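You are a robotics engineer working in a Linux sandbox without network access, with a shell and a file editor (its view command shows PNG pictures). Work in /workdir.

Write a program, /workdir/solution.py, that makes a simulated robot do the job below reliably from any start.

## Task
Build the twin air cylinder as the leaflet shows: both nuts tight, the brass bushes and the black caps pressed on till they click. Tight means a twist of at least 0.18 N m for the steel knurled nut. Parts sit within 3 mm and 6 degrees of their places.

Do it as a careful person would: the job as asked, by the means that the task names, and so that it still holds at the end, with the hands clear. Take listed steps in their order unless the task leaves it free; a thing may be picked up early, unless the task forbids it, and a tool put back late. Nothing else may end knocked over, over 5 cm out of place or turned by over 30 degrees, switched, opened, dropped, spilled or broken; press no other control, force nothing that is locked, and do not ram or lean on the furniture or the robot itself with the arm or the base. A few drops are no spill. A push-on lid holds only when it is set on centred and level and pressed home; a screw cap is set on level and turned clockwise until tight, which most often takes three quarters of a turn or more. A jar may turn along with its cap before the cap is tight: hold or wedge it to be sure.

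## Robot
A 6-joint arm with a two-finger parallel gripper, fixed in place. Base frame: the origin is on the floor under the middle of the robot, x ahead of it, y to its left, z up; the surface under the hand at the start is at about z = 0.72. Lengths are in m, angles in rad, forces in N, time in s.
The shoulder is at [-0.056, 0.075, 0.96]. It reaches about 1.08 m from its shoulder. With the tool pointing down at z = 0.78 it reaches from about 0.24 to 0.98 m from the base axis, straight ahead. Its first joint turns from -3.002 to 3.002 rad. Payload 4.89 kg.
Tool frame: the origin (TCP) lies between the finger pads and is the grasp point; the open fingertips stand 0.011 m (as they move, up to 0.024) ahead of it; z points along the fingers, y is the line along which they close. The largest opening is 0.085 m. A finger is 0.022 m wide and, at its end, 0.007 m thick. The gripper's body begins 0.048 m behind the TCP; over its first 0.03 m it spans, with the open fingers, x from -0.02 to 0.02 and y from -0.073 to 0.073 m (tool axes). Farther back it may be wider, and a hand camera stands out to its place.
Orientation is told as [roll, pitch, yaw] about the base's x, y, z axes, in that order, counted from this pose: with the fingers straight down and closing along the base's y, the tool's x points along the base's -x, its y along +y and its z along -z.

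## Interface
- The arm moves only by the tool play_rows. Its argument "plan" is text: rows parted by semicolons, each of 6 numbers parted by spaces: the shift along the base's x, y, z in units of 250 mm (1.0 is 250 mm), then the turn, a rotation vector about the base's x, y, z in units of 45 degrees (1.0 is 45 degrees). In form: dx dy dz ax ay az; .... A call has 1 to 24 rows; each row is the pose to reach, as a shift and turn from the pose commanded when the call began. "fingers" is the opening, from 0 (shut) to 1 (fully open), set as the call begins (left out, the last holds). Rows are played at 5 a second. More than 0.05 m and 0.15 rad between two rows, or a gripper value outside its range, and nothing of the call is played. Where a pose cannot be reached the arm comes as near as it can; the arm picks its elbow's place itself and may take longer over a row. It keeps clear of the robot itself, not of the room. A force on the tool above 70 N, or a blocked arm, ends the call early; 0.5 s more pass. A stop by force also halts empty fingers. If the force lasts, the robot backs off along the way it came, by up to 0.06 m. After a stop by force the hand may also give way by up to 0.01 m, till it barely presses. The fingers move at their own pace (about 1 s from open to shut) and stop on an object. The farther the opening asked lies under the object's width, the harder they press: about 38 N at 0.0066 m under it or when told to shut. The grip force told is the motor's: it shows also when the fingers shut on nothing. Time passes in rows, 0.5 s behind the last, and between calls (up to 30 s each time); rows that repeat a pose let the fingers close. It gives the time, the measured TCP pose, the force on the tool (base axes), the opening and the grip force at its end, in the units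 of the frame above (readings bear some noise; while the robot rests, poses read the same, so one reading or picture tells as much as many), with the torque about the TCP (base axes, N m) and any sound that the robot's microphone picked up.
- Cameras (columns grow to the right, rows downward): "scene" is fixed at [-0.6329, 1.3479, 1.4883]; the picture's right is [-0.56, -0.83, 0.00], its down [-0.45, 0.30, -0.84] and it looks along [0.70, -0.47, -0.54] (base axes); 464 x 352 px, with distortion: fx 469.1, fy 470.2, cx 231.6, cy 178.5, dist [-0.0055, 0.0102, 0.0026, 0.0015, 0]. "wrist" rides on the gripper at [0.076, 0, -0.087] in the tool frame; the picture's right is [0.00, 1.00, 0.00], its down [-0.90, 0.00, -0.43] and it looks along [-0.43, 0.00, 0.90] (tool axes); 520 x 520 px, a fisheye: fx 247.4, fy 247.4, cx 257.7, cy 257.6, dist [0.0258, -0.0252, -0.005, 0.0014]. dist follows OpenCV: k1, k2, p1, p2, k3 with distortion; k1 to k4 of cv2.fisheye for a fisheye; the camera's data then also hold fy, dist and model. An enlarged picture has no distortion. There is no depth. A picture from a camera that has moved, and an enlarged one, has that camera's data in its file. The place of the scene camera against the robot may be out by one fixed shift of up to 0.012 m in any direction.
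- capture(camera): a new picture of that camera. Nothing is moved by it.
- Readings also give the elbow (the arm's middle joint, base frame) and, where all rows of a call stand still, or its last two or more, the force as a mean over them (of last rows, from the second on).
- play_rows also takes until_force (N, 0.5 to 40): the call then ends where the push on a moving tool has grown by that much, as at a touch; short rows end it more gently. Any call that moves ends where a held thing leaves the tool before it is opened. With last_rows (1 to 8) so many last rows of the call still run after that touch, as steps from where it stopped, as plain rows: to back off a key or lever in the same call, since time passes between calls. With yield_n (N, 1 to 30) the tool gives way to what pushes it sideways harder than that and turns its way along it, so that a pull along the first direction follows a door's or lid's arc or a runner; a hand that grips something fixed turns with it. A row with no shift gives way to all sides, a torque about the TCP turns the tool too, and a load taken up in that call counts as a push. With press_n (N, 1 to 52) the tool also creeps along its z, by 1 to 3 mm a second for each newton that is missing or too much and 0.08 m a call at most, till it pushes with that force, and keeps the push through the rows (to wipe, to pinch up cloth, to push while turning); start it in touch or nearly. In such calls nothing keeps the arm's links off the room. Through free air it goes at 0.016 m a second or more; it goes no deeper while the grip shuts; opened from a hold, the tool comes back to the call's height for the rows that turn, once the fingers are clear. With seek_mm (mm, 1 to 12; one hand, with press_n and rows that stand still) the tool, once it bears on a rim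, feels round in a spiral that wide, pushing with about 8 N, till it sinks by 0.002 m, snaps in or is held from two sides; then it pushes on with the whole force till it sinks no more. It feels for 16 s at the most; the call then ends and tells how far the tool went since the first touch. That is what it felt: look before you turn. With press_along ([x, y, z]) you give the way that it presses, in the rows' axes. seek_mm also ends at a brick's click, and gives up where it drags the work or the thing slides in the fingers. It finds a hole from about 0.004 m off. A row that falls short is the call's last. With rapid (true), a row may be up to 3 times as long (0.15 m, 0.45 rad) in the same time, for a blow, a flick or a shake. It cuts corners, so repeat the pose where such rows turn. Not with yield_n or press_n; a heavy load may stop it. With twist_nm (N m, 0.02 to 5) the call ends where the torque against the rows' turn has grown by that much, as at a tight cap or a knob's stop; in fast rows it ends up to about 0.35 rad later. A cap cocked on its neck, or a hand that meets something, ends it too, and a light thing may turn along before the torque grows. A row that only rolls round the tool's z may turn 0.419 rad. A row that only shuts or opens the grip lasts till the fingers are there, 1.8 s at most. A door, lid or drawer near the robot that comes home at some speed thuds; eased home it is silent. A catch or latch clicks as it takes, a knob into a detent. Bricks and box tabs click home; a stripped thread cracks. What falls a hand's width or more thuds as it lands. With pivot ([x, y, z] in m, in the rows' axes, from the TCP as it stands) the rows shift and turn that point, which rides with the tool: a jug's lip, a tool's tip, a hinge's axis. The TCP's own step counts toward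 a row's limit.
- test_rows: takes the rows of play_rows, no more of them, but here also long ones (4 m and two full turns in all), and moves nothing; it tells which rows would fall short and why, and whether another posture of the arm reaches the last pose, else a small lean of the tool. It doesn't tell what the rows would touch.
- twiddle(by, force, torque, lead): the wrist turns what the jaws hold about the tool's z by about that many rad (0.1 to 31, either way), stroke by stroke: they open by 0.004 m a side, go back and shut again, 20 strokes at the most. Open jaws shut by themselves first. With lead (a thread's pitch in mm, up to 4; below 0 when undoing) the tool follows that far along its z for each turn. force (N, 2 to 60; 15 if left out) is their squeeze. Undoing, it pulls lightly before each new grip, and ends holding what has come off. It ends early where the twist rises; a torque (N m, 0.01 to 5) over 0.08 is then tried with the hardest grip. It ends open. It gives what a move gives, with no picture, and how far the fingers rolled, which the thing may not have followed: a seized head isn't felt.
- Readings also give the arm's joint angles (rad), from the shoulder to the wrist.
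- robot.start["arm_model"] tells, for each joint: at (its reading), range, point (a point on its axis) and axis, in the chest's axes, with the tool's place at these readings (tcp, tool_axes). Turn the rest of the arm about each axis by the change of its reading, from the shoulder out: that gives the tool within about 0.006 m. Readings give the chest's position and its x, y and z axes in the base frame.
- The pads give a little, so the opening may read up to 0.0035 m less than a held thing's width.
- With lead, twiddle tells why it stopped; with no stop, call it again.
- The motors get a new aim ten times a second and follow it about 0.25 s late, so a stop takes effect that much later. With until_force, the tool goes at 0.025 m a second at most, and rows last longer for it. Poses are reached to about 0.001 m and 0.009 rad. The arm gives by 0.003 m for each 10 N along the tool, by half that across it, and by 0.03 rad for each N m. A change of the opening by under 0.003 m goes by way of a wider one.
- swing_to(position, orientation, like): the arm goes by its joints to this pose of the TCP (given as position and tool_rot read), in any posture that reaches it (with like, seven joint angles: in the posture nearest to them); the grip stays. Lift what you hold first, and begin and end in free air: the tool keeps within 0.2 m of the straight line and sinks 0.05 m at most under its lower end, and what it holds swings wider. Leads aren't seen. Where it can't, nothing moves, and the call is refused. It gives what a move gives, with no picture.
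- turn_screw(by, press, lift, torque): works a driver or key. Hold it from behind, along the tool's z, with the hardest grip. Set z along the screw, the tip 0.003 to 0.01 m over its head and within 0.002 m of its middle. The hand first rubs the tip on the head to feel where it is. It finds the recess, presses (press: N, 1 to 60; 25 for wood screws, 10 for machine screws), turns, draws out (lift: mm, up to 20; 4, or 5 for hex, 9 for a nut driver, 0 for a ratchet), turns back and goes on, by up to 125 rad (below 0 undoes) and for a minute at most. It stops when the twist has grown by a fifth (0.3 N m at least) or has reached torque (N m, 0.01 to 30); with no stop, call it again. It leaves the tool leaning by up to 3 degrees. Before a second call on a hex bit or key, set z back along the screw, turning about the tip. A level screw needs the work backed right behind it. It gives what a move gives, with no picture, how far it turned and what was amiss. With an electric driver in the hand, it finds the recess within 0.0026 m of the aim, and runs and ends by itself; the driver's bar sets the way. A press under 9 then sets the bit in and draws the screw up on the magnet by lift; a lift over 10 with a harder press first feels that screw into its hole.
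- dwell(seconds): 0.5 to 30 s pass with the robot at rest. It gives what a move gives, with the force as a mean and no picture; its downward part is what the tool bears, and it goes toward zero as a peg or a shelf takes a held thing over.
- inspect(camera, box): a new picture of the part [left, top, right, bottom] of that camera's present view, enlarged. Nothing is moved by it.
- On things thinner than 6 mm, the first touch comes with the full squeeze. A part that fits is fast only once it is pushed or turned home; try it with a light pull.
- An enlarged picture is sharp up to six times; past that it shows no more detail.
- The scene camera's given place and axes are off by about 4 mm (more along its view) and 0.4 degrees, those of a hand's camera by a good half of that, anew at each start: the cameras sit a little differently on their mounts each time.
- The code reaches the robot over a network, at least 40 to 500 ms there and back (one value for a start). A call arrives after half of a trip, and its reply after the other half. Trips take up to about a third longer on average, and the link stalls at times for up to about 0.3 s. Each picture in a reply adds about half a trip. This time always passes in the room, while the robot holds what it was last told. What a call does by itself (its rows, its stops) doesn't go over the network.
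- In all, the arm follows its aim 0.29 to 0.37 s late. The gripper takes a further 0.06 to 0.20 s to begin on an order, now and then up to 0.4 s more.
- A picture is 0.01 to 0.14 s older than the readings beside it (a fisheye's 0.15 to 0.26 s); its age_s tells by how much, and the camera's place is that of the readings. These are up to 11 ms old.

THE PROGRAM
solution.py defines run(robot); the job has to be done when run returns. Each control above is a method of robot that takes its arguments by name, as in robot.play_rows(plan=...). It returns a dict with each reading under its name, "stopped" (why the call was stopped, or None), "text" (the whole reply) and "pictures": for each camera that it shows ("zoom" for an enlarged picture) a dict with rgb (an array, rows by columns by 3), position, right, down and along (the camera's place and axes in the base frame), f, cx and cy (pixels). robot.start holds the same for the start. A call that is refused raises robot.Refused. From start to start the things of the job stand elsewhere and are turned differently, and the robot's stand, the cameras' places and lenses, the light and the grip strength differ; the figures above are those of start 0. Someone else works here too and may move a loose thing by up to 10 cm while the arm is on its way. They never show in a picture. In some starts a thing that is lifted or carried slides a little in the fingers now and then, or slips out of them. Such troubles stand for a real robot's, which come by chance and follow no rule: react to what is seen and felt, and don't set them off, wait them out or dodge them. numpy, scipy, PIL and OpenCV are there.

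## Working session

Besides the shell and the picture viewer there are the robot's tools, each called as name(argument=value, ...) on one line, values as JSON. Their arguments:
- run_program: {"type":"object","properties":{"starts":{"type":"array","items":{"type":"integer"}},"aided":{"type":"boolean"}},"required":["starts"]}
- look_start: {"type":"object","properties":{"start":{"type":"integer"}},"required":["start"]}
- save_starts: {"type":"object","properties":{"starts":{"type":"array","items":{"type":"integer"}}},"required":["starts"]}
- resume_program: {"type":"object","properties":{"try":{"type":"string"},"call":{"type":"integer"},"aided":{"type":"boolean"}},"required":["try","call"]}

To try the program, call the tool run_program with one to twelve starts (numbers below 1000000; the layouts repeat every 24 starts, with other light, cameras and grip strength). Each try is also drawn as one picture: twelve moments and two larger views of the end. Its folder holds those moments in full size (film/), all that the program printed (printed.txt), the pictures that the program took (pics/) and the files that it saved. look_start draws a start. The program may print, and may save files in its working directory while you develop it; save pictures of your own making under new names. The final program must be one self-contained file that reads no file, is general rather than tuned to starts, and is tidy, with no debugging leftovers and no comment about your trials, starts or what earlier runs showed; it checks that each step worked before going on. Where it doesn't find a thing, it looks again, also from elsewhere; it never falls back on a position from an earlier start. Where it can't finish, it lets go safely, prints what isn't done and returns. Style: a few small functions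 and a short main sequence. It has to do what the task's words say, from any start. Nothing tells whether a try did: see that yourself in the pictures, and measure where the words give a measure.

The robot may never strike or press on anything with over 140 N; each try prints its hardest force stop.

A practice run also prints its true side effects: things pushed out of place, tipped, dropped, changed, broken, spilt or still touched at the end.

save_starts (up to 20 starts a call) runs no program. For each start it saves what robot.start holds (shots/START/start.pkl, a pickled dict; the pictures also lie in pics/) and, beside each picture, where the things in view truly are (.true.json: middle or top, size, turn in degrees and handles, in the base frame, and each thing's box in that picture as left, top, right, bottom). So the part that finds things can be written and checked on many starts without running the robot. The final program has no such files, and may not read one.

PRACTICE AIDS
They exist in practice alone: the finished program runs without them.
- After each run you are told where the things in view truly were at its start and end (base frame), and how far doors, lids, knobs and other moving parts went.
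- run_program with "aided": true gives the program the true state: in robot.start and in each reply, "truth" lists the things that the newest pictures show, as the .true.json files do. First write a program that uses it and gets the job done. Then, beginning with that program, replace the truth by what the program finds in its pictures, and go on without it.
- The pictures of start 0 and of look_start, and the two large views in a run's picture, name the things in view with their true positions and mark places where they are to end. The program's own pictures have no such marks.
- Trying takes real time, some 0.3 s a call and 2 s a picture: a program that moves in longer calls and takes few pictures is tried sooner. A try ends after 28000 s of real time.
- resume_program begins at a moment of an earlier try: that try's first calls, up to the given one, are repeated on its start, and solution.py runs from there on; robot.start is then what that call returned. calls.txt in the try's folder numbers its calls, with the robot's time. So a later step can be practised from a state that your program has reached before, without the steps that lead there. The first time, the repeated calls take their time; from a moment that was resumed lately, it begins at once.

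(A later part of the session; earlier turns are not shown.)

run_program(starts=[0,3,4,5,12,13,14,17,20,22])

```text
start 0: the program ran to its end; ended at 957 s after 592 calls; force stops 0; side effects: none; picture: runs/017_start0/film.png
truly, at the start (base frame, m): cylinder base middle [0.405, 0.815, 0.785], turned 137.0 degrees; blue cylinder head middle [0.226, 0.676, 0.73], turned -72.0 degrees; red yoke middle [-0.015, 0.927, 0.726], turned -24.0 degrees; cylinder barrel middle [0.427, 0.446, 0.765], turned 13.0 degrees; piston rod middle [0.435, 0.65, 0.803], turned 180.0 degrees; white stop sleeve middle [0.258, 0.804, 0.735], turned -61.0 degrees; cylinder barrel middle [0.392, 0.522, 0.765], turned -143.0 degrees; piston rod middle [0.365, 0.65, 0.803], turned 180.0 degrees; white stop sleeve middle [0.567, 0.549, 0.735], turned 49.0 degrees; steel knurled nut middle [0.119, 0.788, 0.73], turned -44.0 degrees; brass guide bush middle [-0.098, 0.677, 0.732], turned -110.0 degrees; black buffer cap middle [0.121, 0.902, 0.729], turned -21.0 degrees; steel knurled nut middle [0.051, 0.592, 0.73], turned -165.0 degrees; brass guide bush middle [0.031, 0.703, 0.732], turned -99.0 degrees; black buffer cap middle [0.011, 0.789, 0.729], turned 31.0 degrees; leaflet middle [0.106, 0.389, 0.853], turned 173.0 degrees
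truly, at the end (base frame, m): cylinder base middle [0.389, 0.797, 0.785], turned 137.0 degrees; blue cylinder head middle [0.383, 0.79, 0.831], turned -43.0 degrees; red yoke middle [0.383, 0.79, 0.876], turned -43.0 degrees; cylinder barrel middle [0.364, 0.808, 0.781], turned 41.0 degrees; cylinder barrel middle [0.402, 0.772, 0.781], turned -126.0 degrees; steel knurled nut middle [0.438, 0.738, 0.851], turned 11.0 degrees; brass guide bush middle [0.402, 0.772, 0.841], turned 157.0 degrees; black buffer cap middle [0.402, 0.772, 0.892], turned -90.0 degrees; steel knurled nut middle [0.327, 0.842, 0.851], turned 3.0 degrees; brass guide bush middle [0.364, 0.807, 0.841], turned -126.0 degrees; black buffer cap middle [0.364, 0.808, 0.892], turned 3.0 degrees
Trying again: stopped in row 11: the held thing left the tool; the commanded pose is now the measured one
Trying again: the barrel is not where it should be
Trying again: the bush stopped 12.1 mm over its seat
Trying again: stopped in row 13: the held thing left the tool; the commanded pose is now the measured one
Trying again: the cap is not in the fingers
The cylinder is built.
calls 592 clock 957 cpu 129

start 3: the program ran to its end; ended at 807 s after 486 calls; force stops 0; side effects: none; picture: runs/017_start3/film.png
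truly, at the start (base frame, m): cylinder base middle [0.283, 0.644, 0.785], turned 104.0 degrees; blue cylinder head middle [0.506, 0.846, 0.73], turned -139.0 degrees; red yoke middle [0.668, 0.539, 0.726], turned 49.0 degrees; cylinder barrel middle [0.053, 0.874, 0.765], turned 119.0 degrees; piston rod middle [0.115, 0.8, 0.803], turned 0.0 degrees; white stop sleeve middle [0.278, 0.458, 0.735], turned -2.0 degrees; cylinder barrel middle [0.265, 0.837, 0.765], turned 39.0 degrees; piston rod middle [0.185, 0.8, 0.803], turned 0.0 degrees; white stop sleeve middle [0.024, 0.692, 0.735], turned 158.0 degrees; steel knurled nut middle [0.596, 0.542, 0.73], turned 125.0 degrees; brass guide bush middle [0.403, 0.64, 0.732], turned 52.0 degrees; black buffer cap middle [0.631, 0.855, 0.729], turned -98.0 degrees; steel knurled nut middle [0.39, 0.699, 0.73], turned 18.0 degrees; brass guide bush middle [0.446, 0.559, 0.732], turned -78.0 degrees; black buffer cap middle [0.545, 0.612, 0.729], turned -104.0 degrees
truly, at the end (base frame, m): cylinder base middle [0.284, 0.644, 0.785], turned 104.0 degrees; blue cylinder head middle [0.275, 0.642, 0.831], turned -76.0 degrees; red yoke middle [0.276, 0.642, 0.876], turned 104.0 degrees; cylinder barrel middle [0.269, 0.667, 0.781], turned 58.0 degrees; cylinder barrel middle [0.282, 0.617, 0.781], turned 23.0 degrees; steel knurled nut middle [0.294, 0.568, 0.851], turned 136.0 degrees; brass guide bush middle [0.281, 0.617, 0.841], turned 29.0 degrees; black buffer cap middle [0.269, 0.668, 0.892], turned -69.0 degrees; steel knurled nut middle [0.256, 0.715, 0.851], turned 47.0 degrees; brass guide bush middle [0.269, 0.667, 0.841], turned -62.0 degrees; black buffer cap middle [0.282, 0.617, 0.892], turned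 -90.0 degrees
Trying again: stopped in row 1: the held thing left the tool; the commanded pose is now the measured one
The cylinder is built.
calls 486 clock 807 cpu 74

start 4: the program ran to its end; ended at 884 s after 491 calls; force stops 0; side effects: none; picture: runs/017_start4/film.png
truly, at the start (base frame, m): cylinder base middle [0.746, 0.488, 0.785], turned -122.0 degrees; blue cylinder head middle [0.604, 0.23, 0.73], turned -47.0 degrees; red yoke middle [0.901, 0.183, 0.726], turned 27.0 degrees; cylinder barrel middle [0.516, 0.46, 0.765], turned 86.0 degrees; piston rod middle [0.541, 0.661, 0.803], turned -45.0 degrees; white stop sleeve middle [0.435, 0.777, 0.735], turned -158.0 degrees; cylinder barrel middle [0.301, 0.615, 0.765], turned -159.0 degrees; piston rod middle [0.59, 0.612, 0.803], turned -45.0 degrees; white stop sleeve middle [0.665, 0.629, 0.735], turned 82.0 degrees; steel knurled nut middle [0.909, 0.437, 0.73], turned 165.0 degrees; brass guide bush middle [0.917, 0.096, 0.732], turned -95.0 degrees; black buffer cap middle [0.863, 0.28, 0.729], turned -38.0 degrees; steel knurled nut middle [0.694, 0.066, 0.73], turned 146.0 degrees; brass guide bush middle [0.781, 0.383, 0.732], turned -86.0 degrees; black buffer cap middle [0.917, 0.346, 0.729], turned -100.0 degrees
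truly, at the end (base frame, m): cylinder base middle [0.706, 0.482, 0.785], turned -123.0 degrees; blue cylinder head middle [0.714, 0.478, 0.831], turned 58.0 degrees; red yoke middle [0.714, 0.478, 0.876], turned 58.0 degrees; cylinder barrel middle [0.7, 0.455, 0.781], turned 23.0 degrees; cylinder barrel middle [0.728, 0.499, 0.781], turned 153.0 degrees; steel knurled nut middle [0.754, 0.541, 0.851], turned 136.0 degrees; brass guide bush middle [0.7, 0.456, 0.841], turned -66.0 degrees; black buffer cap middle [0.7, 0.456, 0.892], turned -25.0 degrees; steel knurled nut middle [0.673, 0.413, 0.851], turned -159.0 degrees; brass guide bush middle [0.728, 0.5, 0.841], turned -74.0 degrees; black buffer cap middle [0.728, 0.5, 0.892], turned -87.0 degrees; leaflet middle [0.95, 0.596, 0.853], turned -43.0 degrees
Trying again: the bush is not where it should be
The cylinder is built.
calls 491 clock 884 cpu 69

start 5: the program ran to its end; ended at 406 s after 209 calls; force stops 0; side effects: none; picture: runs/017_start5/film.png
truly, at the start (base frame, m): cylinder base middle [0.691, 0.29, 0.785], turned -39.0 degrees; blue cylinder head middle [1.039, 0.346, 0.73], turned -112.0 degrees; red yoke middle [0.923, 0.209, 0.726], turned -41.0 degrees; cylinder barrel middle [0.433, 0.659, 0.765], turned -110.0 degrees; piston rod middle [0.647, 0.697, 0.803], turned -45.0 degrees; white stop sleeve middle [0.604, 0.528, 0.735], turned -163.0 degrees; cylinder barrel middle [0.783, 0.36, 0.765], turned 39.0 degrees; piston rod middle [0.696, 0.647, 0.803], turned -45.0 degrees; white stop sleeve middle [0.833, 0.593, 0.735], turned 12.0 degrees; steel knurled nut middle [0.721, 0.474, 0.73], turned 162.0 degrees; brass guide bush middle [0.777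, 0.549, 0.732], turned 159.0 degrees; black buffer cap middle [0.899, 0.008, 0.729], turned -95.0 degrees; steel knurled nut middle [0.786, 0.161, 0.73], turned -71.0 degrees; brass guide bush middle [0.831, 0.295, 0.732], turned -170.0 degrees; black buffer cap middle [0.82, 0.122, 0.729], turned -69.0 degrees
truly, at the end (base frame, m): cylinder base middle [0.691, 0.29, 0.785], turned -39.0 degrees; blue cylinder head middle [1.039, 0.346, 0.73], turned -112.0 degrees; red yoke middle [0.923, 0.209, 0.726], turned -41.0 degrees; cylinder barrel middle [0.433, 0.659, 0.765], turned -110.0 degrees; piston rod middle [0.647, 0.697, 0.803], turned -45.0 degrees; white stop sleeve middle [0.604, 0.528, 0.735], turned -163.0 degrees; cylinder barrel middle [0.783, 0.36, 0.765], turned 39.0 degrees; piston rod middle [0.696, 0.647, 0.803], turned -45.0 degrees; white stop sleeve middle [0.833, 0.593, 0.735], turned 12.0 degrees; steel knurled nut middle [0.721, 0.474, 0.73], turned 162.0 degrees; brass guide bush middle [0.777, 0.549, 0.732], turned 159.0 degrees; black buffer cap middle [0.899, 0.008, 0.729], turned -95.0 degrees; steel knurled nut middle [0.786, 0.161, 0.73], turned -71.0 degrees; brass guide bush middle [0.831, 0.295, 0.732], turned -170.0 degrees; black buffer cap middle [0.82, 0.122, 0.729], turned -69.0 degrees
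Trying again: not found: barrel
Stopped: not found: barrel. Not done: barrel, barrel, piston rod, piston rod, sleeve, sleeve, head, nut, nut, bush, bush, yoke, cap, cap, tightening the nuts.
calls 209 clock 406 cpu 226

start 12: the program ran to its end; ended at 818 s after 495 calls; force stops 0; side effects: none; picture: runs/017_start12/film.png
truly, at the start (base frame, m): cylinder base middle [0.869, -0.355, 0.785], turned -94.0 degrees; blue cylinder head middle [0.613, -0.104, 0.73], turned -113.0 degrees; red yoke middle [0.716, -0.259, 0.726], turned 53.0 degrees; cylinder barrel middle [0.577, -0.58, 0.765], turned -138.0 degrees; piston rod middle [0.65, -0.535, 0.803], turned 90.0 degrees; white stop sleeve middle [0.765, -0.562, 0.735], turned -87.0 degrees; cylinder barrel middle [0.668, -0.415, 0.765], turned -10.0 degrees; piston rod middle [0.65, -0.465, 0.803], turned 90.0 degrees; white stop sleeve middle [0.748, -0.349, 0.735], turned 86.0 degrees; steel knurled nut middle [1.005, -0.157, 0.73], turned -95.0 degrees; brass guide bush middle [0.892, 0.037, 0.732], turned -24.0 degrees; black buffer cap middle [0.972, 0.044, 0.729], turned -43.0 degrees; steel knurled nut middle [0.605, 0.082, 0.73], turned 100.0 degrees; brass guide bush middle [0.883, -0.141, 0.732], turned -113.0 degrees; black buffer cap middle [0.724, -0.15, 0.729], turned -126.0 degrees; leaflet middle [0.37, -0.254, 0.853], turned 93.0 degrees
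truly, at the end (base frame, m): cylinder base middle [0.852, -0.303, 0.785], turned -93.0 degrees; blue cylinder head middle [0.861, -0.304, 0.831], turned -94.0 degrees; red yoke middle [0.861, -0.304, 0.876], turned 86.0 degrees; cylinder barrel middle [0.859, -0.33, 0.781], turned -51.0 degrees; cylinder barrel middle [0.863, -0.278, 0.781], turned 0.0 degrees; steel knurled nut middle [0.865, -0.228, 0.851], turned -25.0 degrees; brass guide bush middle [0.862, -0.278, 0.841], turned -43.0 degrees; black buffer cap middle [0.859, -0.33, 0.892], turned -62.0 degrees; steel knurled nut middle [0.856, -0.379, 0.851], turned 90.0 degrees; brass guide bush middle [0.859, -0.33, 0.841], turned -131.0 degrees; black buffer cap middle [0.863, -0.278, 0.892], turned -130.0 degrees
The cylinder is built.
calls 495 clock 818 cpu 76

start 13: the program ran to its end; ended at 1065 s after 518 calls; force stops 0; side effects: none; picture: runs/017_start13/film.png
truly, at the start (base frame, m): cylinder base middle [0.557, 0.489, 0.785], turned 147.0 degrees; blue cylinder head middle [0.704, 0.639, 0.73], turned 179.0 degrees; red yoke middle [0.488, 0.296, 0.726], turned -77.0 degrees; cylinder barrel middle [0.37, 0.858, 0.765], turned 78.0 degrees; piston rod middle [0.47, 0.732, 0.803], turned -45.0 degrees; white stop sleeve middle [0.444, 0.598, 0.735], turned 108.0 degrees; cylinder barrel middle [0.611, 0.797, 0.765], turned -97.0 degrees; piston rod middle [0.52, 0.682, 0.803], turned -45.0 degrees; white stop sleeve middle [0.387, 0.681, 0.735], turned -34.0 degrees; steel knurled nut middle [0.741, 0.4, 0.73], turned 85.0 degrees; brass guide bush middle [0.619, 0.367, 0.732], turned 131.0 degrees; black buffer cap middle [0.658, 0.262, 0.729], turned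 135.0 degrees; steel knurled nut middle [0.679, 0.35, 0.73], turned 6.0 degrees; brass guide bush middle [0.755, 0.486, 0.732], turned -51.0 degrees; black buffer cap middle [0.785, 0.303, 0.729], turned 30.0 degrees
truly, at the end (base frame, m): cylinder base middle [0.557, 0.489, 0.785], turned 147.0 degrees; blue cylinder head middle [0.552, 0.482, 0.831], turned 147.0 degrees; red yoke middle [0.553, 0.482, 0.876], turned -32.0 degrees; cylinder barrel middle [0.574, 0.468, 0.781], turned 60.0 degrees; cylinder barrel middle [0.53, 0.496, 0.781], turned -60.0 degrees; steel knurled nut middle [0.488, 0.523, 0.851], turned -32.0 degrees; brass guide bush middle [0.574, 0.467, 0.841], turned 57.0 degrees; black buffer cap middle [0.574, 0.468, 0.892], turned 162.0 degrees; steel knurled nut middle [0.616, 0.44, 0.851], turned 79.0 degrees; brass guide bush middle [0.531, 0.496, 0.841], turned -38.0 degrees; black buffer cap middle [0.531, 0.496, 0.892], turned 42.0 degrees
Trying again: stopped in row 1: the held thing left the tool; the commanded pose is now the measured one
Trying again: stopped in row 9: the held thing left the tool; the commanded pose is now the measured one
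The cylinder is built.
calls 518 clock 1065 cpu 87

start 14: the program ran to its end; ended at 861 s after 511 calls; force stops 0; side effects: none; picture: runs/017_start14/film.png
truly, at the start (base frame, m): cylinder base middle [0.457, 0.51, 0.785], turned 121.0 degrees; blue cylinder head middle [0.973, 0.442, 0.73], turned -100.0 degrees; red yoke middle [1.029, 0.264, 0.726], turned -81.0 degrees; cylinder barrel middle [0.398, 0.791, 0.765], turned 161.0 degrees; piston rod middle [0.541, 0.732, 0.803], turned -45.0 degrees; white stop sleeve middle [0.469, 0.811, 0.735], turned 49.0 degrees; cylinder barrel middle [0.722, 0.629, 0.765], turned -21.0 degrees; piston rod middle [0.59, 0.682, 0.803], turned -45.0 degrees; white stop sleeve middle [0.395, 0.647, 0.735], turned -146.0 degrees; steel knurled nut middle [0.578, 0.56, 0.73], turned 56.0 degrees; brass guide bush middle [0.686, 0.206, 0.732], turned 64.0 degrees; black buffer cap middle [0.697, 0.554, 0.729], turned 111.0 degrees; steel knurled nut middle [0.76, 0.583, 0.73], turned 121.0 degrees; brass guide bush middle [0.744, 0.376, 0.732], turned 0.0 degrees; black buffer cap middle [0.659, 0.498, 0.729], turned 71.0 degrees
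truly, at the end (base frame, m): cylinder base middle [0.457, 0.51, 0.785], turned 121.0 degrees; blue cylinder head middle [0.449, 0.505, 0.831], turned -59.0 degrees; red yoke middle [0.449, 0.506, 0.876], turned -59.0 degrees; cylinder barrel middle [0.463, 0.483, 0.781], turned -21.0 degrees; steel knurled nut middle [0.411, 0.57, 0.851], turned -121.0 degrees; brass guide bush middle [0.462, 0.483, 0.841], turned 94.0 degrees; black buffer cap middle [0.462, 0.483, 0.892], turned 108.0 degrees; steel knurled nut middle [0.488, 0.44, 0.851], turned 119.0 degrees; black buffer cap middle [0.436, 0.528, 0.892], turned 87.0 degrees
Trying again: the sleeve is not where it should be
Trying again: stopped in row 3: the held thing left the tool; the commanded pose is now the measured one
Trying again: stopped in row 21: the held thing left the tool; the commanded pose is now the measured one
The cylinder is built.
calls 511 clock 861 cpu 79

start 17: the program ran to its end; ended at 868 s after 479 calls; force stops 0; side effects: none; picture: runs/017_start17/film.png
truly, at the start (base frame, m): cylinder base middle [0.705, 0.413, 0.785], turned 62.0 degrees; blue cylinder head middle [1.02, 0.423, 0.73], turned -85.0 degrees; red yoke middle [0.863, 0.094, 0.726], turned 86.0 degrees; cylinder barrel middle [0.863, 0.388, 0.765], turned -29.0 degrees; piston rod middle [0.611, 0.661, 0.803], turned -45.0 degrees; white stop sleeve middle [0.482, 0.788, 0.735], turned -80.0 degrees; cylinder barrel middle [0.554, 0.573, 0.765], turned -142.0 degrees; piston rod middle [0.661, 0.612, 0.803], turned -45.0 degrees; white stop sleeve middle [0.513, 0.737, 0.735], turned -108.0 degrees; steel knurled nut middle [0.615, 0.201, 0.73], turned 156.0 degrees; brass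 guide bush middle [0.665, 0.224, 0.732], turned 71.0 degrees; black buffer cap middle [0.699, 0.27, 0.729], turned -53.0 degrees; steel knurled nut middle [0.747, 0.284, 0.73], turned -138.0 degrees; brass guide bush middle [0.843, 0.574, 0.732], turned 161.0 degrees; black buffer cap middle [1.085, 0.249, 0.729], turned 147.0 degrees
truly, at the end (base frame, m): cylinder base middle [0.706, 0.413, 0.785], turned 61.0 degrees; blue cylinder head middle [0.698, 0.417, 0.831], turned -119.0 degrees; red yoke middle [0.699, 0.418, 0.876], turned 61.0 degrees; cylinder barrel middle [0.686, 0.395, 0.781], turned -28.0 degrees; cylinder barrel middle [0.711, 0.44, 0.781], turned -171.0 degrees; steel knurled nut middle [0.661, 0.351, 0.851], turned 73.0 degrees; brass guide bush middle [0.686, 0.395, 0.841], turned 88.0 degrees; black buffer cap middle [0.686, 0.395, 0.892], turned -52.0 degrees; steel knurled nut middle [0.734, 0.484, 0.851], turned 31.0 degrees; brass guide bush middle [0.711, 0.44, 0.841], turned -169.0 degrees; black buffer cap middle [0.711, 0.44, 0.892], turned -166.0 degrees; leaflet middle [0.887, 0.775, 0.853], turned -43.0 degrees
The cylinder is built.
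calls 479 clock 868 cpu 84

start 20: the program ran to its end; ended at 1018 s after 526 calls; force stops 0; side effects: none; picture: runs/017_start20/film.png
truly, at the start (base frame, m): cylinder base middle [0.83, 0.432, 0.785], turned -128.0 degrees; blue cylinder head middle [0.758, 0.17, 0.73], turned 41.0 degrees; red yoke middle [0.751, 0.285, 0.726], turned 23.0 degrees; cylinder barrel middle [0.63, 0.395, 0.765], turned 167.0 degrees; piston rod middle [0.576, 0.626, 0.803], turned -45.0 degrees; white stop sleeve middle [0.527, 0.556, 0.735], turned 157.0 degrees; cylinder barrel middle [0.523, 0.457, 0.765], turned 25.0 degrees; piston rod middle [0.626, 0.576, 0.803], turned -45.0 degrees; white stop sleeve middle [0.775, 0.556, 0.735], turned 10.0 degrees; steel knurled nut middle [0.51, 0.293, 0.73], turned 79.0 degrees; brass guide bush middle [0.923, 0.116, 0.732], turned 42.0 degrees; black buffer cap middle [0.646, 0.309, 0.729], turned -152.0 degrees; steel knurled nut middle [1.049, 0.27, 0.73], turned -165.0 degrees; brass guide bush middle [0.574, 0.346, 0.732], turned -97.0 degrees; black buffer cap middle [0.909, -0.006, 0.729], turned 18.0 degrees
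truly, at the end (base frame, m): cylinder base middle [0.754, 0.414, 0.785], turned -129.0 degrees; blue cylinder head middle [0.761, 0.409, 0.831], turned 51.0 degrees; red yoke middle [0.761, 0.409, 0.876], turned -129.0 degrees; cylinder barrel middle [0.778, 0.429, 0.781], turned 143.0 degrees; cylinder barrel middle [0.745, 0.389, 0.781], turned -45.0 degrees; steel knurled nut middle [0.713, 0.349, 0.851], turned -89.0 degrees; brass guide bush middle [0.745, 0.388, 0.841], turned 77.0 degrees; black buffer cap middle [0.778, 0.429, 0.892], turned -176.0 degrees; steel knurled nut middle [0.809, 0.467, 0.851], turned -132.0 degrees; brass guide bush middle [0.778, 0.429, 0.841], turned -76.0 degrees; black buffer cap middle [0.745, 0.389, 0.892], turned 54.0 degrees; leaflet middle [1.006, 0.625, 0.853], turned -44.0 degrees
Trying again: stopped in row 8: the held thing left the tool; the commanded pose is now the measured one
The cylinder is built.
calls 526 clock 1018 cpu 81

start 22: the program ran to its end; ended at 1210 s after 569 calls; force stops 0; side effects: none; picture: runs/017_start22/film.png
truly, at the start (base frame, m): cylinder base middle [0.595, 0.527, 0.785], turned -17.0 degrees; blue cylinder head middle [0.664, 0.732, 0.73], turned 141.0 degrees; red yoke middle [0.598, 0.215, 0.726], turned -77.0 degrees; cylinder barrel middle [0.326, 0.541, 0.765], turned 30.0 degrees; piston rod middle [0.47, 0.803, 0.803], turned -45.0 degrees; white stop sleeve middle [0.32, 0.746, 0.735], turned -143.0 degrees; cylinder barrel middle [0.413, 0.753, 0.765], turned 61.0 degrees; piston rod middle [0.52, 0.753, 0.803], turned -45.0 degrees; white stop sleeve middle [0.538, 0.665, 0.735], turned -58.0 degrees; steel knurled nut middle [0.718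, 0.563, 0.73], turned -41.0 degrees; brass guide bush middle [0.428, 0.599, 0.732], turned -21.0 degrees; black buffer cap middle [0.838, 0.572, 0.729], turned -75.0 degrees; steel knurled nut middle [0.617, 0.313, 0.73], turned -9.0 degrees; brass guide bush middle [0.669, 0.277, 0.732], turned 74.0 degrees; black buffer cap middle [0.759, 0.388, 0.729], turned 121.0 degrees
truly, at the end (base frame, m): cylinder base middle [0.595, 0.527, 0.785], turned -17.0 degrees; blue cylinder head middle [0.599, 0.536, 0.831], turned 163.0 degrees; red yoke middle [0.599, 0.536, 0.876], turned -17.0 degrees; steel knurled nut middle [0.526, 0.559, 0.851], turned -10.0 degrees; brass guide bush middle [0.574, 0.544, 0.841], turned -54.0 degrees; black buffer cap middle [0.574, 0.544, 0.892], turned -119.0 degrees; steel knurled nut middle [0.671, 0.513, 0.851], turned -2.0 degrees; black buffer cap middle [0.623, 0.529, 0.892], turned 133.0 degrees; leaflet middle [0.848, 0.837, 0.853], turned -55.0 degrees
Trying again: stopped in row 1: the held thing left the tool; the commanded pose is now the measured one
Trying again: the bush did not click
Trying again: the bush did not click
Trying again: stopped in row 13: the held thing left the tool; the commanded pose is now the measured one
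Trying again: stopped in row 1: the held thing left the tool; the commanded pose is now the measured one
The cylinder is built.
calls 569 clock 1210 cpu 83
```

```bash
cd /workdir && cat > dev/tr.sh <<'EOF'
#!/bin/bash
# tr.sh folder before after
grep -v '> check_assembly\|> measure_hold\|> plan_grasp\|! \|> adopt' /workdir/runs/$1/log.txt | sed 's/; the commanded pose is now the measured one//; s/tilt\[0\. 0\.\]//g; s/  */ /g; s/stopped in //' | cut -c1-165 | grep -B${2:-4} -A${3:-8} TROUBLE
EOF
chmod +x dev/tr.sh; dev/tr.sh 017_start0 5 9
```

```text
#55 t95 . play 1 {'fingers': 0.0} [426.4 445.7 807.1] j0.12 F [0.05, -0.13, 0.24] Tz 0.02 w29.7 
#55 t95 grasp [427.5 445.3 807.2] yaw0.0 open44 via None
#56 t96 . play 4 [426.6 446.3 856.3] j0.12 F [0.1, 0.0, -0.8] Tz 0.02 w29.7 
#56 t96 > line_up barrel-26 16
#57 t99 . play 22 [419.8 545.1 995.5] j-0.15 F [0.3, -0.9, 2.2] Tz 0.0 w0.0 thud row 11: the held thing left the tool
#57 t99 TROUBLE row 11: the held thing left the tool
#57 t99 > recover
#58 t101 . play 1 {'fingers': 0.071} [420. 544.3 993.2] j-0.14 F [0.02, 0.2, 0.05] Tz 0.02 w6.2 
#59 t102 . play 1 [419.4 543.5 995.3] j-0.14 F [-0.1, 0.5, -0.3] Tz 0.0 w6.2 
#59 t102 > search
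#60 t107 . play 15 {'fingers': 1.0} [ 358.7 585.1 1067.6] j-1.66 F [-0.02, 0.12, -0.14] Tz 0.01 w85.2 
#60 t107 > scan
#61 t107 see scan leaflet 0.89 [119.6 489.7 719.8] tilt[113. 859.] yaw172.5 d [-0.3 8.5 0. ] 
#62 t107 see likeness barrel 0.80 [392.3 521.9 719.8] yaw0.0 d [0.5 0.2 0. ] pale f022
#62 t107 at [392.3 521.9 719.8] yaw0.0
--
#81 t141 > fit barrel+26
#81 t141 > pick_up barrel+26
#81 t141 grasp [392.6 521.6 807.2] yaw0.0 open44 via None
#82 t146 . play 13 {'fingers': 0.518} [391.4 519.4 851.9] j-1.58 F [0.3, 0.0, 0.1] Tz -0.02 w44.1 
#83 t146 see pick_up barrel 0.01 [393.7 521.7 719.8] yaw0.0 d [1.1 0.1 0. ] f027
#83 t146 TROUBLE the barrel is not where it should be
#83 t146 > recover
#84 t147 . play 1 {'fingers': 0.589} [391.3 519.4 851.9] j-1.58 F [-0.03, -0.03, 0.01] Tz -0.01 w50.0 
#85 t150 . play 8 [392.5 518.9 929.6] j-1.58 F [-0.2, -1.0, -0.1] Tz 0.0 w50.0 
#85 t150 > search
#86 t152 . play 7 {'fingers': 1.0} [ 328.2 561.4 1066.7] j-1.67 F [-0.48, -0.2, 0.61] Tz -0.01 w84.7 
#86 t152 > scan
#87 t152 see scan leaflet 0.81 [119.7 489.7 719.8] tilt[113. 859.] yaw172.5 d [0.1 0. 0. ] 
#88 t152 see likeness barrel 0.74 [428.7 444. 719.8] yaw0.0 d [-0.4 0.6 0. ] pale f028
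#88 t152 at [428.7 444. 719.8] yaw0.0
--
#402 t686 . play 2 [365.2 810.5 938.2] j-1.34 F [-0.4, -0.6, -0.7] Tz 0.02 w25.2 
#403 t686 . swin 1 [365.1 808.4 932.9] j-1.34 F [0.8, 0.1, 0.3] Tz -0.02 w25.2 
#403 t686 > sink bush+26 109
#404 t692 . play 24 {'press_n': 6} [364.9 808.3 878.2] j-1.34 F [-0.21, 0.06, 0.31] Tz -0.02 w25.2 
#405 t693 . play 4 {'press_n': 6} [364.9 808.4 878.2] j-1.34 F [-0.61, -0.76, 5.79] Tz 0.0 w25.2 
#405 t693 TROUBLE the bush stopped 12.1 mm over its seat
#405 t693 > recover
#406 t696 . play 7 [364.6 807.7 938.1] j-1.34 F [0.5, 0.2, 0.1] Tz 0.02 w25.2 
#406 t696 > search
#406 t696 > fit bush+26
#406 t696 > line_up bush+26 109
#407 t698 . play 4 [362.4 808. 959.7] j-1.34 F [-0.09, -0.24, -0.27] Tz 0.0 w25.2 
#408 t698 see check_assembly head 0.91 [382.9 789.5 820.8] yaw137.3 d [-0.3 0.1 0. ] f074
#409 t698 see measure_hold bush 0.89 [362.9 807.5 922.3] tilt[-3. 2.] yaw137.4 d [-0. 0. -0.1] f075
#409 t698 hold [ -0.7 -0.1 -37.4] tilt[3. 2.] yaw-0.0
--
#473 t795 . play 1 {'fingers': 0.0} [130.1 841.4 748. ] j-1.29 F [0.05, -0.08, 0.14] Tz 0.02 w21.8 
#473 t795 grasp [130.3 840.2 747.8] yaw0.0 open36 via None
#474 t796 . play 3 [130.8 841.7 785.8] j-1.29 F [0.1, -0.7, -0.1] Tz -0.01 w21.8 
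#474 t796 > line_up cap-26 162
#475 t800 . play 14 [362.3 781.4 939.2] j-1.39 F [4.1, 0.0, -0.3] Tz 0.02 w0.0 thud row 13: the held thing left the tool
#475 t800 TROUBLE row 13: the held thing left the tool
#475 t800 > recover
#476 t801 . play 1 {'fingers': 0.071} [357.6 782.8 939.2] j-1.39 F [0.0, 0.09, 0.26] Tz 0.01 w6.0 
#477 t802 . play 1 [352.7 784.8 944.3] j-1.39 F [0.4, 0.4, -0.2] Tz -0.01 w6.0 
#477 t802 > search
#478 t805 . play 7 {'fingers': 1.0} [ 285.5 782.4 1070.6] j-1.64 F [-0.4, -0.56, 0.2] Tz -0.05 w85.4 
#478 t805 > scan
#479 t805 see scan leaflet 0.80 [119.5 490.7 719.8] tilt[111. 859.] yaw172.6 d [-0.3 1. 0. ] 
#480 t805 see likeness cap 0.96 [251.3 832. 719.8] yaw0.0 d [-3.3 -0.9 0. ] black f089
#480 t805 see likeness cap 0.53 [313.7 822.7 730.8] tilt[-694. -720.] yaw-133.9 d [ 7.4 -0.2 0. ] pale f090
--
#486 t819 . play 1 {'fingers': 0.0} [250. 831.3 747.5] j-2.73 F [0.03, 0.01, 0.15] Tz 0.02 w21.9 
#486 t819 grasp [250.4 831.1 748.7] tilt[71. 71.] yaw-135.0 open36 via [220.3 780.2 719.8] yaw165.0
#487 t821 . play 3 [250.3 831.5 784. ] j-2.73 F [0.4, 0.0, -0.7] Tz -0.03 w21.9 
#487 t821 > put_down
#488 t825 . play 18 [218.6 780.5 775.2] j-1.65 F [0.0, 0.5, -0.5] Tz 0.0 w0.5 
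#488 t825 TROUBLE the cap is not in the fingers
#488 t825 > recover
#489 t826 . play 1 {'fingers': 0.076} [218.6 780.4 775.2] j-1.65 F [0.03, -0.01, -0.09] Tz 0.02 w5.9 
#490 t830 . play 16 [218.2 780.7 932.7] j-1.65 F [-0.3, -0.2, 0.3] Tz 0.01 w5.9 
#490 t830 > search
#491 t833 . play 7 {'fingers': 1.0} [ 145.2 794.5 1066.7] j-1.65 F [-0.56, 0.05, 0.48] Tz -0.01 w84.9 
#491 t833 > scan
#492 t833 see scan leaflet 0.74 [115.8 487.7 719.8] tilt[ 88. 862.] yaw174.2 d [-3.7 -3. 0. ] 
#493 t833 see likeness cap 1.00 [221. 779.3 719.8] yaw0.0 d [ 1.3 -1.5 0. ] pale f092
#504 t847 . play 13 {'fingers': 1.0} [ 248. 798. 1069.4] j-0.44 F [-0.12, -0.03, 0.04] Tz 0.02 w84.9 
```

```bash
cd /workdir && grep -v ' \. \|> \|! \|leaflet' runs/017_start0/log.txt | sed 's/tilt\[0\. 0\.\]//g; s/  */ /g' | awk '/^#49[3-9]|^#5[0-6]/' | cut -c1-150 | head -30; for s in 3 13 14 20; do echo "== $s"; dev/tr.sh 017_start$s 4 14 | grep -v 'leaflet\|> s\|> rec\|fingers.: [01]\.[0-9][0-9]\|fingers.: 1'; done
```

```text
#51 t88 see pick_up barrel 0.87 [426.6 445.7 719.8] yaw0.0 d [-0.9 0.4 0. ] f021
#55 t95 grasp [427.5 445.3 807.2] yaw0.0 open44 via None
#493 t833 see likeness cap 1.00 [221. 779.3 719.8] yaw0.0 d [ 1.3 -1.5 0. ] pale f092
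#506 t847 see likeness cap 0.98 [220.8 779.7 719.8] yaw0.0 d [-0. 0.8 0. ] pale f093
#508 t847 see likeness cap 0.55 [430. 702.8 730.8] tilt[-102. -995.] yaw-95.8 d [5.9 4.5 0. ] pale f094
#514 t858 see likeness cap 0.93 [221.1 779.9 719.8] yaw0.0 d [0.6 0.7 0. ] pale f096
#518 t858 see likeness cap 0.70 [ 43.2 331.2 730.8] tilt[ 963. -270.] yaw-15.7 d [-1.3 9.4 0. ] pale f097
#530 t874 see likeness cap 0.95 [-77.3 472.9 730.8] tilt[-995. 104.] yaw174.0 d [0.2 1.5 0. ] pale f098
#530 t874 see likeness cap 0.57 [-115.1 462.9 730.8] tilt[ 992. -129.] yaw-7.4 d [-3.8 -2.6 0. ] pale f099
#538 t883 see likeness cap 0.97 [221.2 779.2 719.8] yaw0.0 d [ 0.3 -2.2 0. ] pale f100
#549 t896 see likeness cap 0.76 [324. 402.4 730.8] tilt[-992. 130.] yaw172.5 d [-4.5 -3.5 0. ] pale f101
#549 t896 see likeness cap 0.80 [314.8 311.5 730.8] tilt[-992. 127.] yaw172.7 d [-0.2 -4.5 0. ] pale f102
#549 t896 see likeness cap 0.65 [322.1 389.2 730.8] tilt[-989. 149.] yaw171.4 d [-4.9 -4.7 0. ] pale f103
#549 t896 see likeness cap 0.71 [304.5 372.1 730.8] tilt[ 990. -142.] yaw-8.1 d [-3.7 -2.6 0. ] pale f104
#550 t896 see likeness cap 0.94 [221.2 779.2 719.8] yaw0.0 d [-3.5 -0.4 0. ] black f105
#550 t896 at [221.2 779.2 719.8] yaw0.0
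#550 t896 grasp [221.2 779.2 747.8] yaw0.0 open36 via None
#552 t905 see pick_up cap 0.93 [220.4 779.5 719.8] yaw0.0 d [-0.8 0.3 0. ] f106
#556 t911 grasp [221.2 779.2 747.8] yaw0.0 open36 via None
#559 t915 see check_assembly head 0.88 [382.9 789.6 820.8] yaw137.4 d [-0.2 -0.2 0. ] f107
#560 t915 see measure_hold cap 0.85 [401.9 772.7 926.6] tilt[-1. 3.] yaw137.3 d [-0.4 0.4 -0.2] f108
#560 t915 hold [ 0.5 -0. -27.5] tilt[-2. -2.] yaw0.1
#560 t915 see line_up piston rod 0.97 [401.9 772.1 735.8] yaw137.4 d [-0.2 0.2 0. ] f109
== 3
#65 t100 grasp [ 53.3 874.2 806.9] yaw0.0 open44 via None
#66 t101 . play 4 [ 52.9 873.5 855.1] j1.68 F [0.2, -0.4, 0.5] Tz -0.03 w14.0 
#66 t101 > line_up barrel+26 16
#67 t102 . play 17 [ 52.8 873.3 853.8] j1.68 F [0.2, 0.0, -1.0] Tz 0.01 w0.0 row 1: the held thing left the tool
#67 t102 TROUBLE row 1: the held thing left the tool
#69 t106 . play 8 [ 51.7 873.5 933.1] j1.69 F [-0.1, 0.0, -0.2] Tz -0.01 w6.1 
#73 t114 see likeness barrel 0.70 [ 52.1 872.9 719.6] yaw0.0 d [-1.5 -0.4 0. ] pale f023
#73 t114 at [ 52.1 872.9 719.6] yaw0.0
#73 t114 > fit barrel+26
#73 t114 > pick_up barrel+26
#73 t114 grasp [ 52.1 872.9 806.9] yaw0.0 open44 via None
#75 t125 see pick_up barrel 0.72 [ 52.6 873. 719.6] yaw0.0 d [0.5 0.1 0. ] f024
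== 13
#91 t189 grasp [609.5 792.3 809.6] tilt[ 0. 315.] yaw-90.0 open44 via [671.8 533.2 719.9] yaw-75.0
#92 t191 . play 4 [609.5 792.1 856.7] j2.36 F [0.9, 0.3, 0.1] Tz 0.03 w0.0 
#92 t191 > put_down
#93 t192 . play 15 [609.6 792.1 855.6] j2.36 F [-0.2, 0.3, -0.1] Tz 0.0 w0.0 row 1: the held thing left the tool
#93 t192 TROUBLE row 1: the held thing left the tool
#95 t196 . play 8 [606. 789.3 932.8] j2.36 F [-0.7, 0.2, 0.1] Tz -0.01 w6.1 
#99 t207 see likeness barrel 0.76 [608.6 797.3 719.9] yaw0.0 d [-2.2 -0.3 0. ] pale f026
#99 t207 at [608.6 797.3 719.9] yaw0.0
#99 t207 > fit barrel+26
#99 t207 > pick_up barrel+26
#99 t207 grasp [608.6 793.4 809.6] tilt[ 0. 315.] yaw90.0 open44 via [671.8 533.2 719.9] yaw120.0
#101 t221 see pick_up barrel 0.80 [609. 797.1 719.9] yaw0.0 d [ 0.4 -0.2 0. ] f027
--
#452 t946 grasp [488.7 295.6 745.6] yaw0.0 open40 via None
#453 t948 . play 3 [488.3 296.4 777.8] j-1.45 F [-1.7, -0.1, -1.2] Tz 0.0 w26.0 
#453 t948 > line_up yoke 150
#454 t950 . play 12 [521.4 397.8 905.6] j-1.73 F [0.1, 0.9, -0.4] Tz -0.02 w0.1 row 9: the held thing left the tool
#454 t950 TROUBLE row 9: the held thing left the tool
#456 t954 . play 3 [521.2 392.9 931.9] j-1.72 F [0.5, 0.1, 0.9] Tz -0.02 w6.1 
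#459 t957 see likeness yoke 0.97 [579.4 315.7 719.9] yaw97.5 d [-1.1 0.4 0. ] red f078
#459 t957 at [579.4 315.7 719.9] yaw97.5
#459 t957 > fit yoke
#459 t957 > pick_up yoke
#459 t957 grasp [579.4 315.7 745.6] yaw0.0 open40 via None
#461 t966 see pick_up yoke 0.94 [579.5 315. 719.9] yaw97.4 d [ 0.1 -0.7 0. ] f079
== 14
#134 t212 > pick_up sleeve-26
#134 t212 grasp [394.9 647.5 756. ] yaw0.0 open36 via None
#136 t216 see pick_up sleeve 0.00 [395.1 647.6 720. ] yaw0.0 d [0.1 0.1 0. ] f039
#136 t216 TROUBLE the sleeve is not where it should be
#138 t221 . play 14 [391.5 648.1 930. ] j1.70 F [-0.1, 0.2, 0.3] Tz 0.01 w41.9 
#142 t229 see likeness sleeve 0.88 [341.3 637.8 720. ] yaw0.0 d [-0.3 -0.2 0. ] pale f040
#142 t229 at [341.3 637.8 720. ] yaw0.0
#142 t229 > fit sleeve-26
#142 t229 > pick_up sleeve-26
#142 t229 grasp [341.3 637.8 756. ] yaw0.0 open36 via None
#144 t236 see pick_up sleeve 0.92 [341.3 637.9 720. ] yaw0.0 d [-0.1 0.1 0. ] f041
--
#185 t310 . play 5 {'until_force': 7} [969.7 436.9 746.2] j-0.89 F [0.1, -0.7, 0.5] Tz 0.0 w62.5 
#186 t312 . play 1 {'fingers': 0.0} [969.9 436.3 747.1] j-0.90 F [-0.22, 0.64, 1.92] Tz 0.11 w41.7 
#186 t312 grasp [970.1 435.5 747. ] tilt[232. 601.] yaw68.9 open63 via [867.9 260.6 720. ] yaw105.0
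#187 t314 . play 3 [969.5 436. 787.3] j-0.90 F [-0.5, -0.1, 0.7] Tz -0.01 w0.0 row 3: the held thing left the tool
#187 t314 TROUBLE row 3: the held thing left the tool
#189 t319 . play 15 [970.1 435.3 932.7] j-0.90 F [0.4, 1.0, 0.2] Tz 0.01 w6.0 
#192 t324 see likeness head 0.86 [971.3 442.1 720. ] yaw69.5 d [-0.6 1. 0. ] blue f052
#192 t324 at [971.3 442.1 720. ] yaw69.5
#192 t324 > fit head
#192 t324 > pick_up head
#192 t324 grasp [968.8 435.4 747. ] tilt[225. 604.] yaw69.5 open56 via [867.9 260.6 720. ] yaw90.0
#194 t332 see pick_up head 0.83 [971.4 442.3 720. ] yaw69.5 d [0.2 0.2 0. ] f053
#195 t333 . swin 1 [968.6 435.6 771.3] j-0.91 F [0.2, -0.5, -0.2] Tz -0.02 w55.9 
--
#445 t760 grasp [1025.4 256.3 747.2] tilt[278. 581.] yaw64.4 open65 via [867.9 260.6 720. ] yaw120.0
#446 t761 . play 3 [1024.9 256.8 778.5] j-1.03 F [0.6, -0.2, -0.2] Tz 0.01 w25.8 
#446 t761 > put_down
#447 t766 . play 21 [872. 253.3 812.5] j-2.24 F [0.9, -0.1, -0.8] Tz 0.03 w0.0 thud row 21: the held thing left the tool
#447 t766 TROUBLE row 21: the held thing left the tool
#449 t771 . play 13 [857.3 249.1 933.3] j-2.25 F [0.3, -0.6, 0.1] Tz 0.02 w5.9 
#452 t774 see likeness yoke 0.93 [884.4 251.3 720. ] yaw69.7 d [-1.7 0.5 0. ] red f078
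#452 t774 at [884.4 251.3 720. ] yaw69.7
#452 t774 > fit yoke
#452 t774 > pick_up yoke
#452 t774 grasp [884.4 251.3 745.7] yaw0.0 open40 via None
#454 t781 see pick_up yoke 0.95 [884.7 251. 720. ] yaw69.7 d [ 0.3 -0.3 0. ] f079
#455 t782 . swin 1 [885.2 251.6 762.8] j-1.08 F [0.7, -0.6, 0.9] Tz -0.01 w40.2 
== 20
#459 t898 grasp [766.8 208.5 745.8] yaw0.0 open40 via None
#460 t900 . play 3 [767.1 208.2 777. ] j-2.52 F [0.4, 0.1, -0.6] Tz 0.01 w26.2 
#460 t900 > line_up yoke 150
#461 t902 . play 19 [766.7 232.8 883.9] j-2.26 F [1.6, -0.4, -0.1] Tz 0.03 w0.0 row 8: the held thing left the tool
#461 t902 TROUBLE row 8: the held thing left the tool
#463 t906 . play 5 [766.4 230. 933.5] j-2.30 F [0.6, -0.3, -0.6] Tz 0.03 w5.7 
#466 t910 see likeness yoke 0.80 [742.4 186.2 720.2] yaw2.1 d [-1.2 1.1 0. ] red f079
#466 t910 at [742.4 186.2 720.2] yaw2.1
#466 t910 > fit yoke
#466 t910 > pick_up yoke
#466 t910 grasp [742.4 186.2 745.8] yaw0.0 open40 via None
#468 t920 see pick_up yoke 0.95 [742.9 185.8 720.2] yaw2.0 d [ 0.5 -0.4 0. ] f080
```

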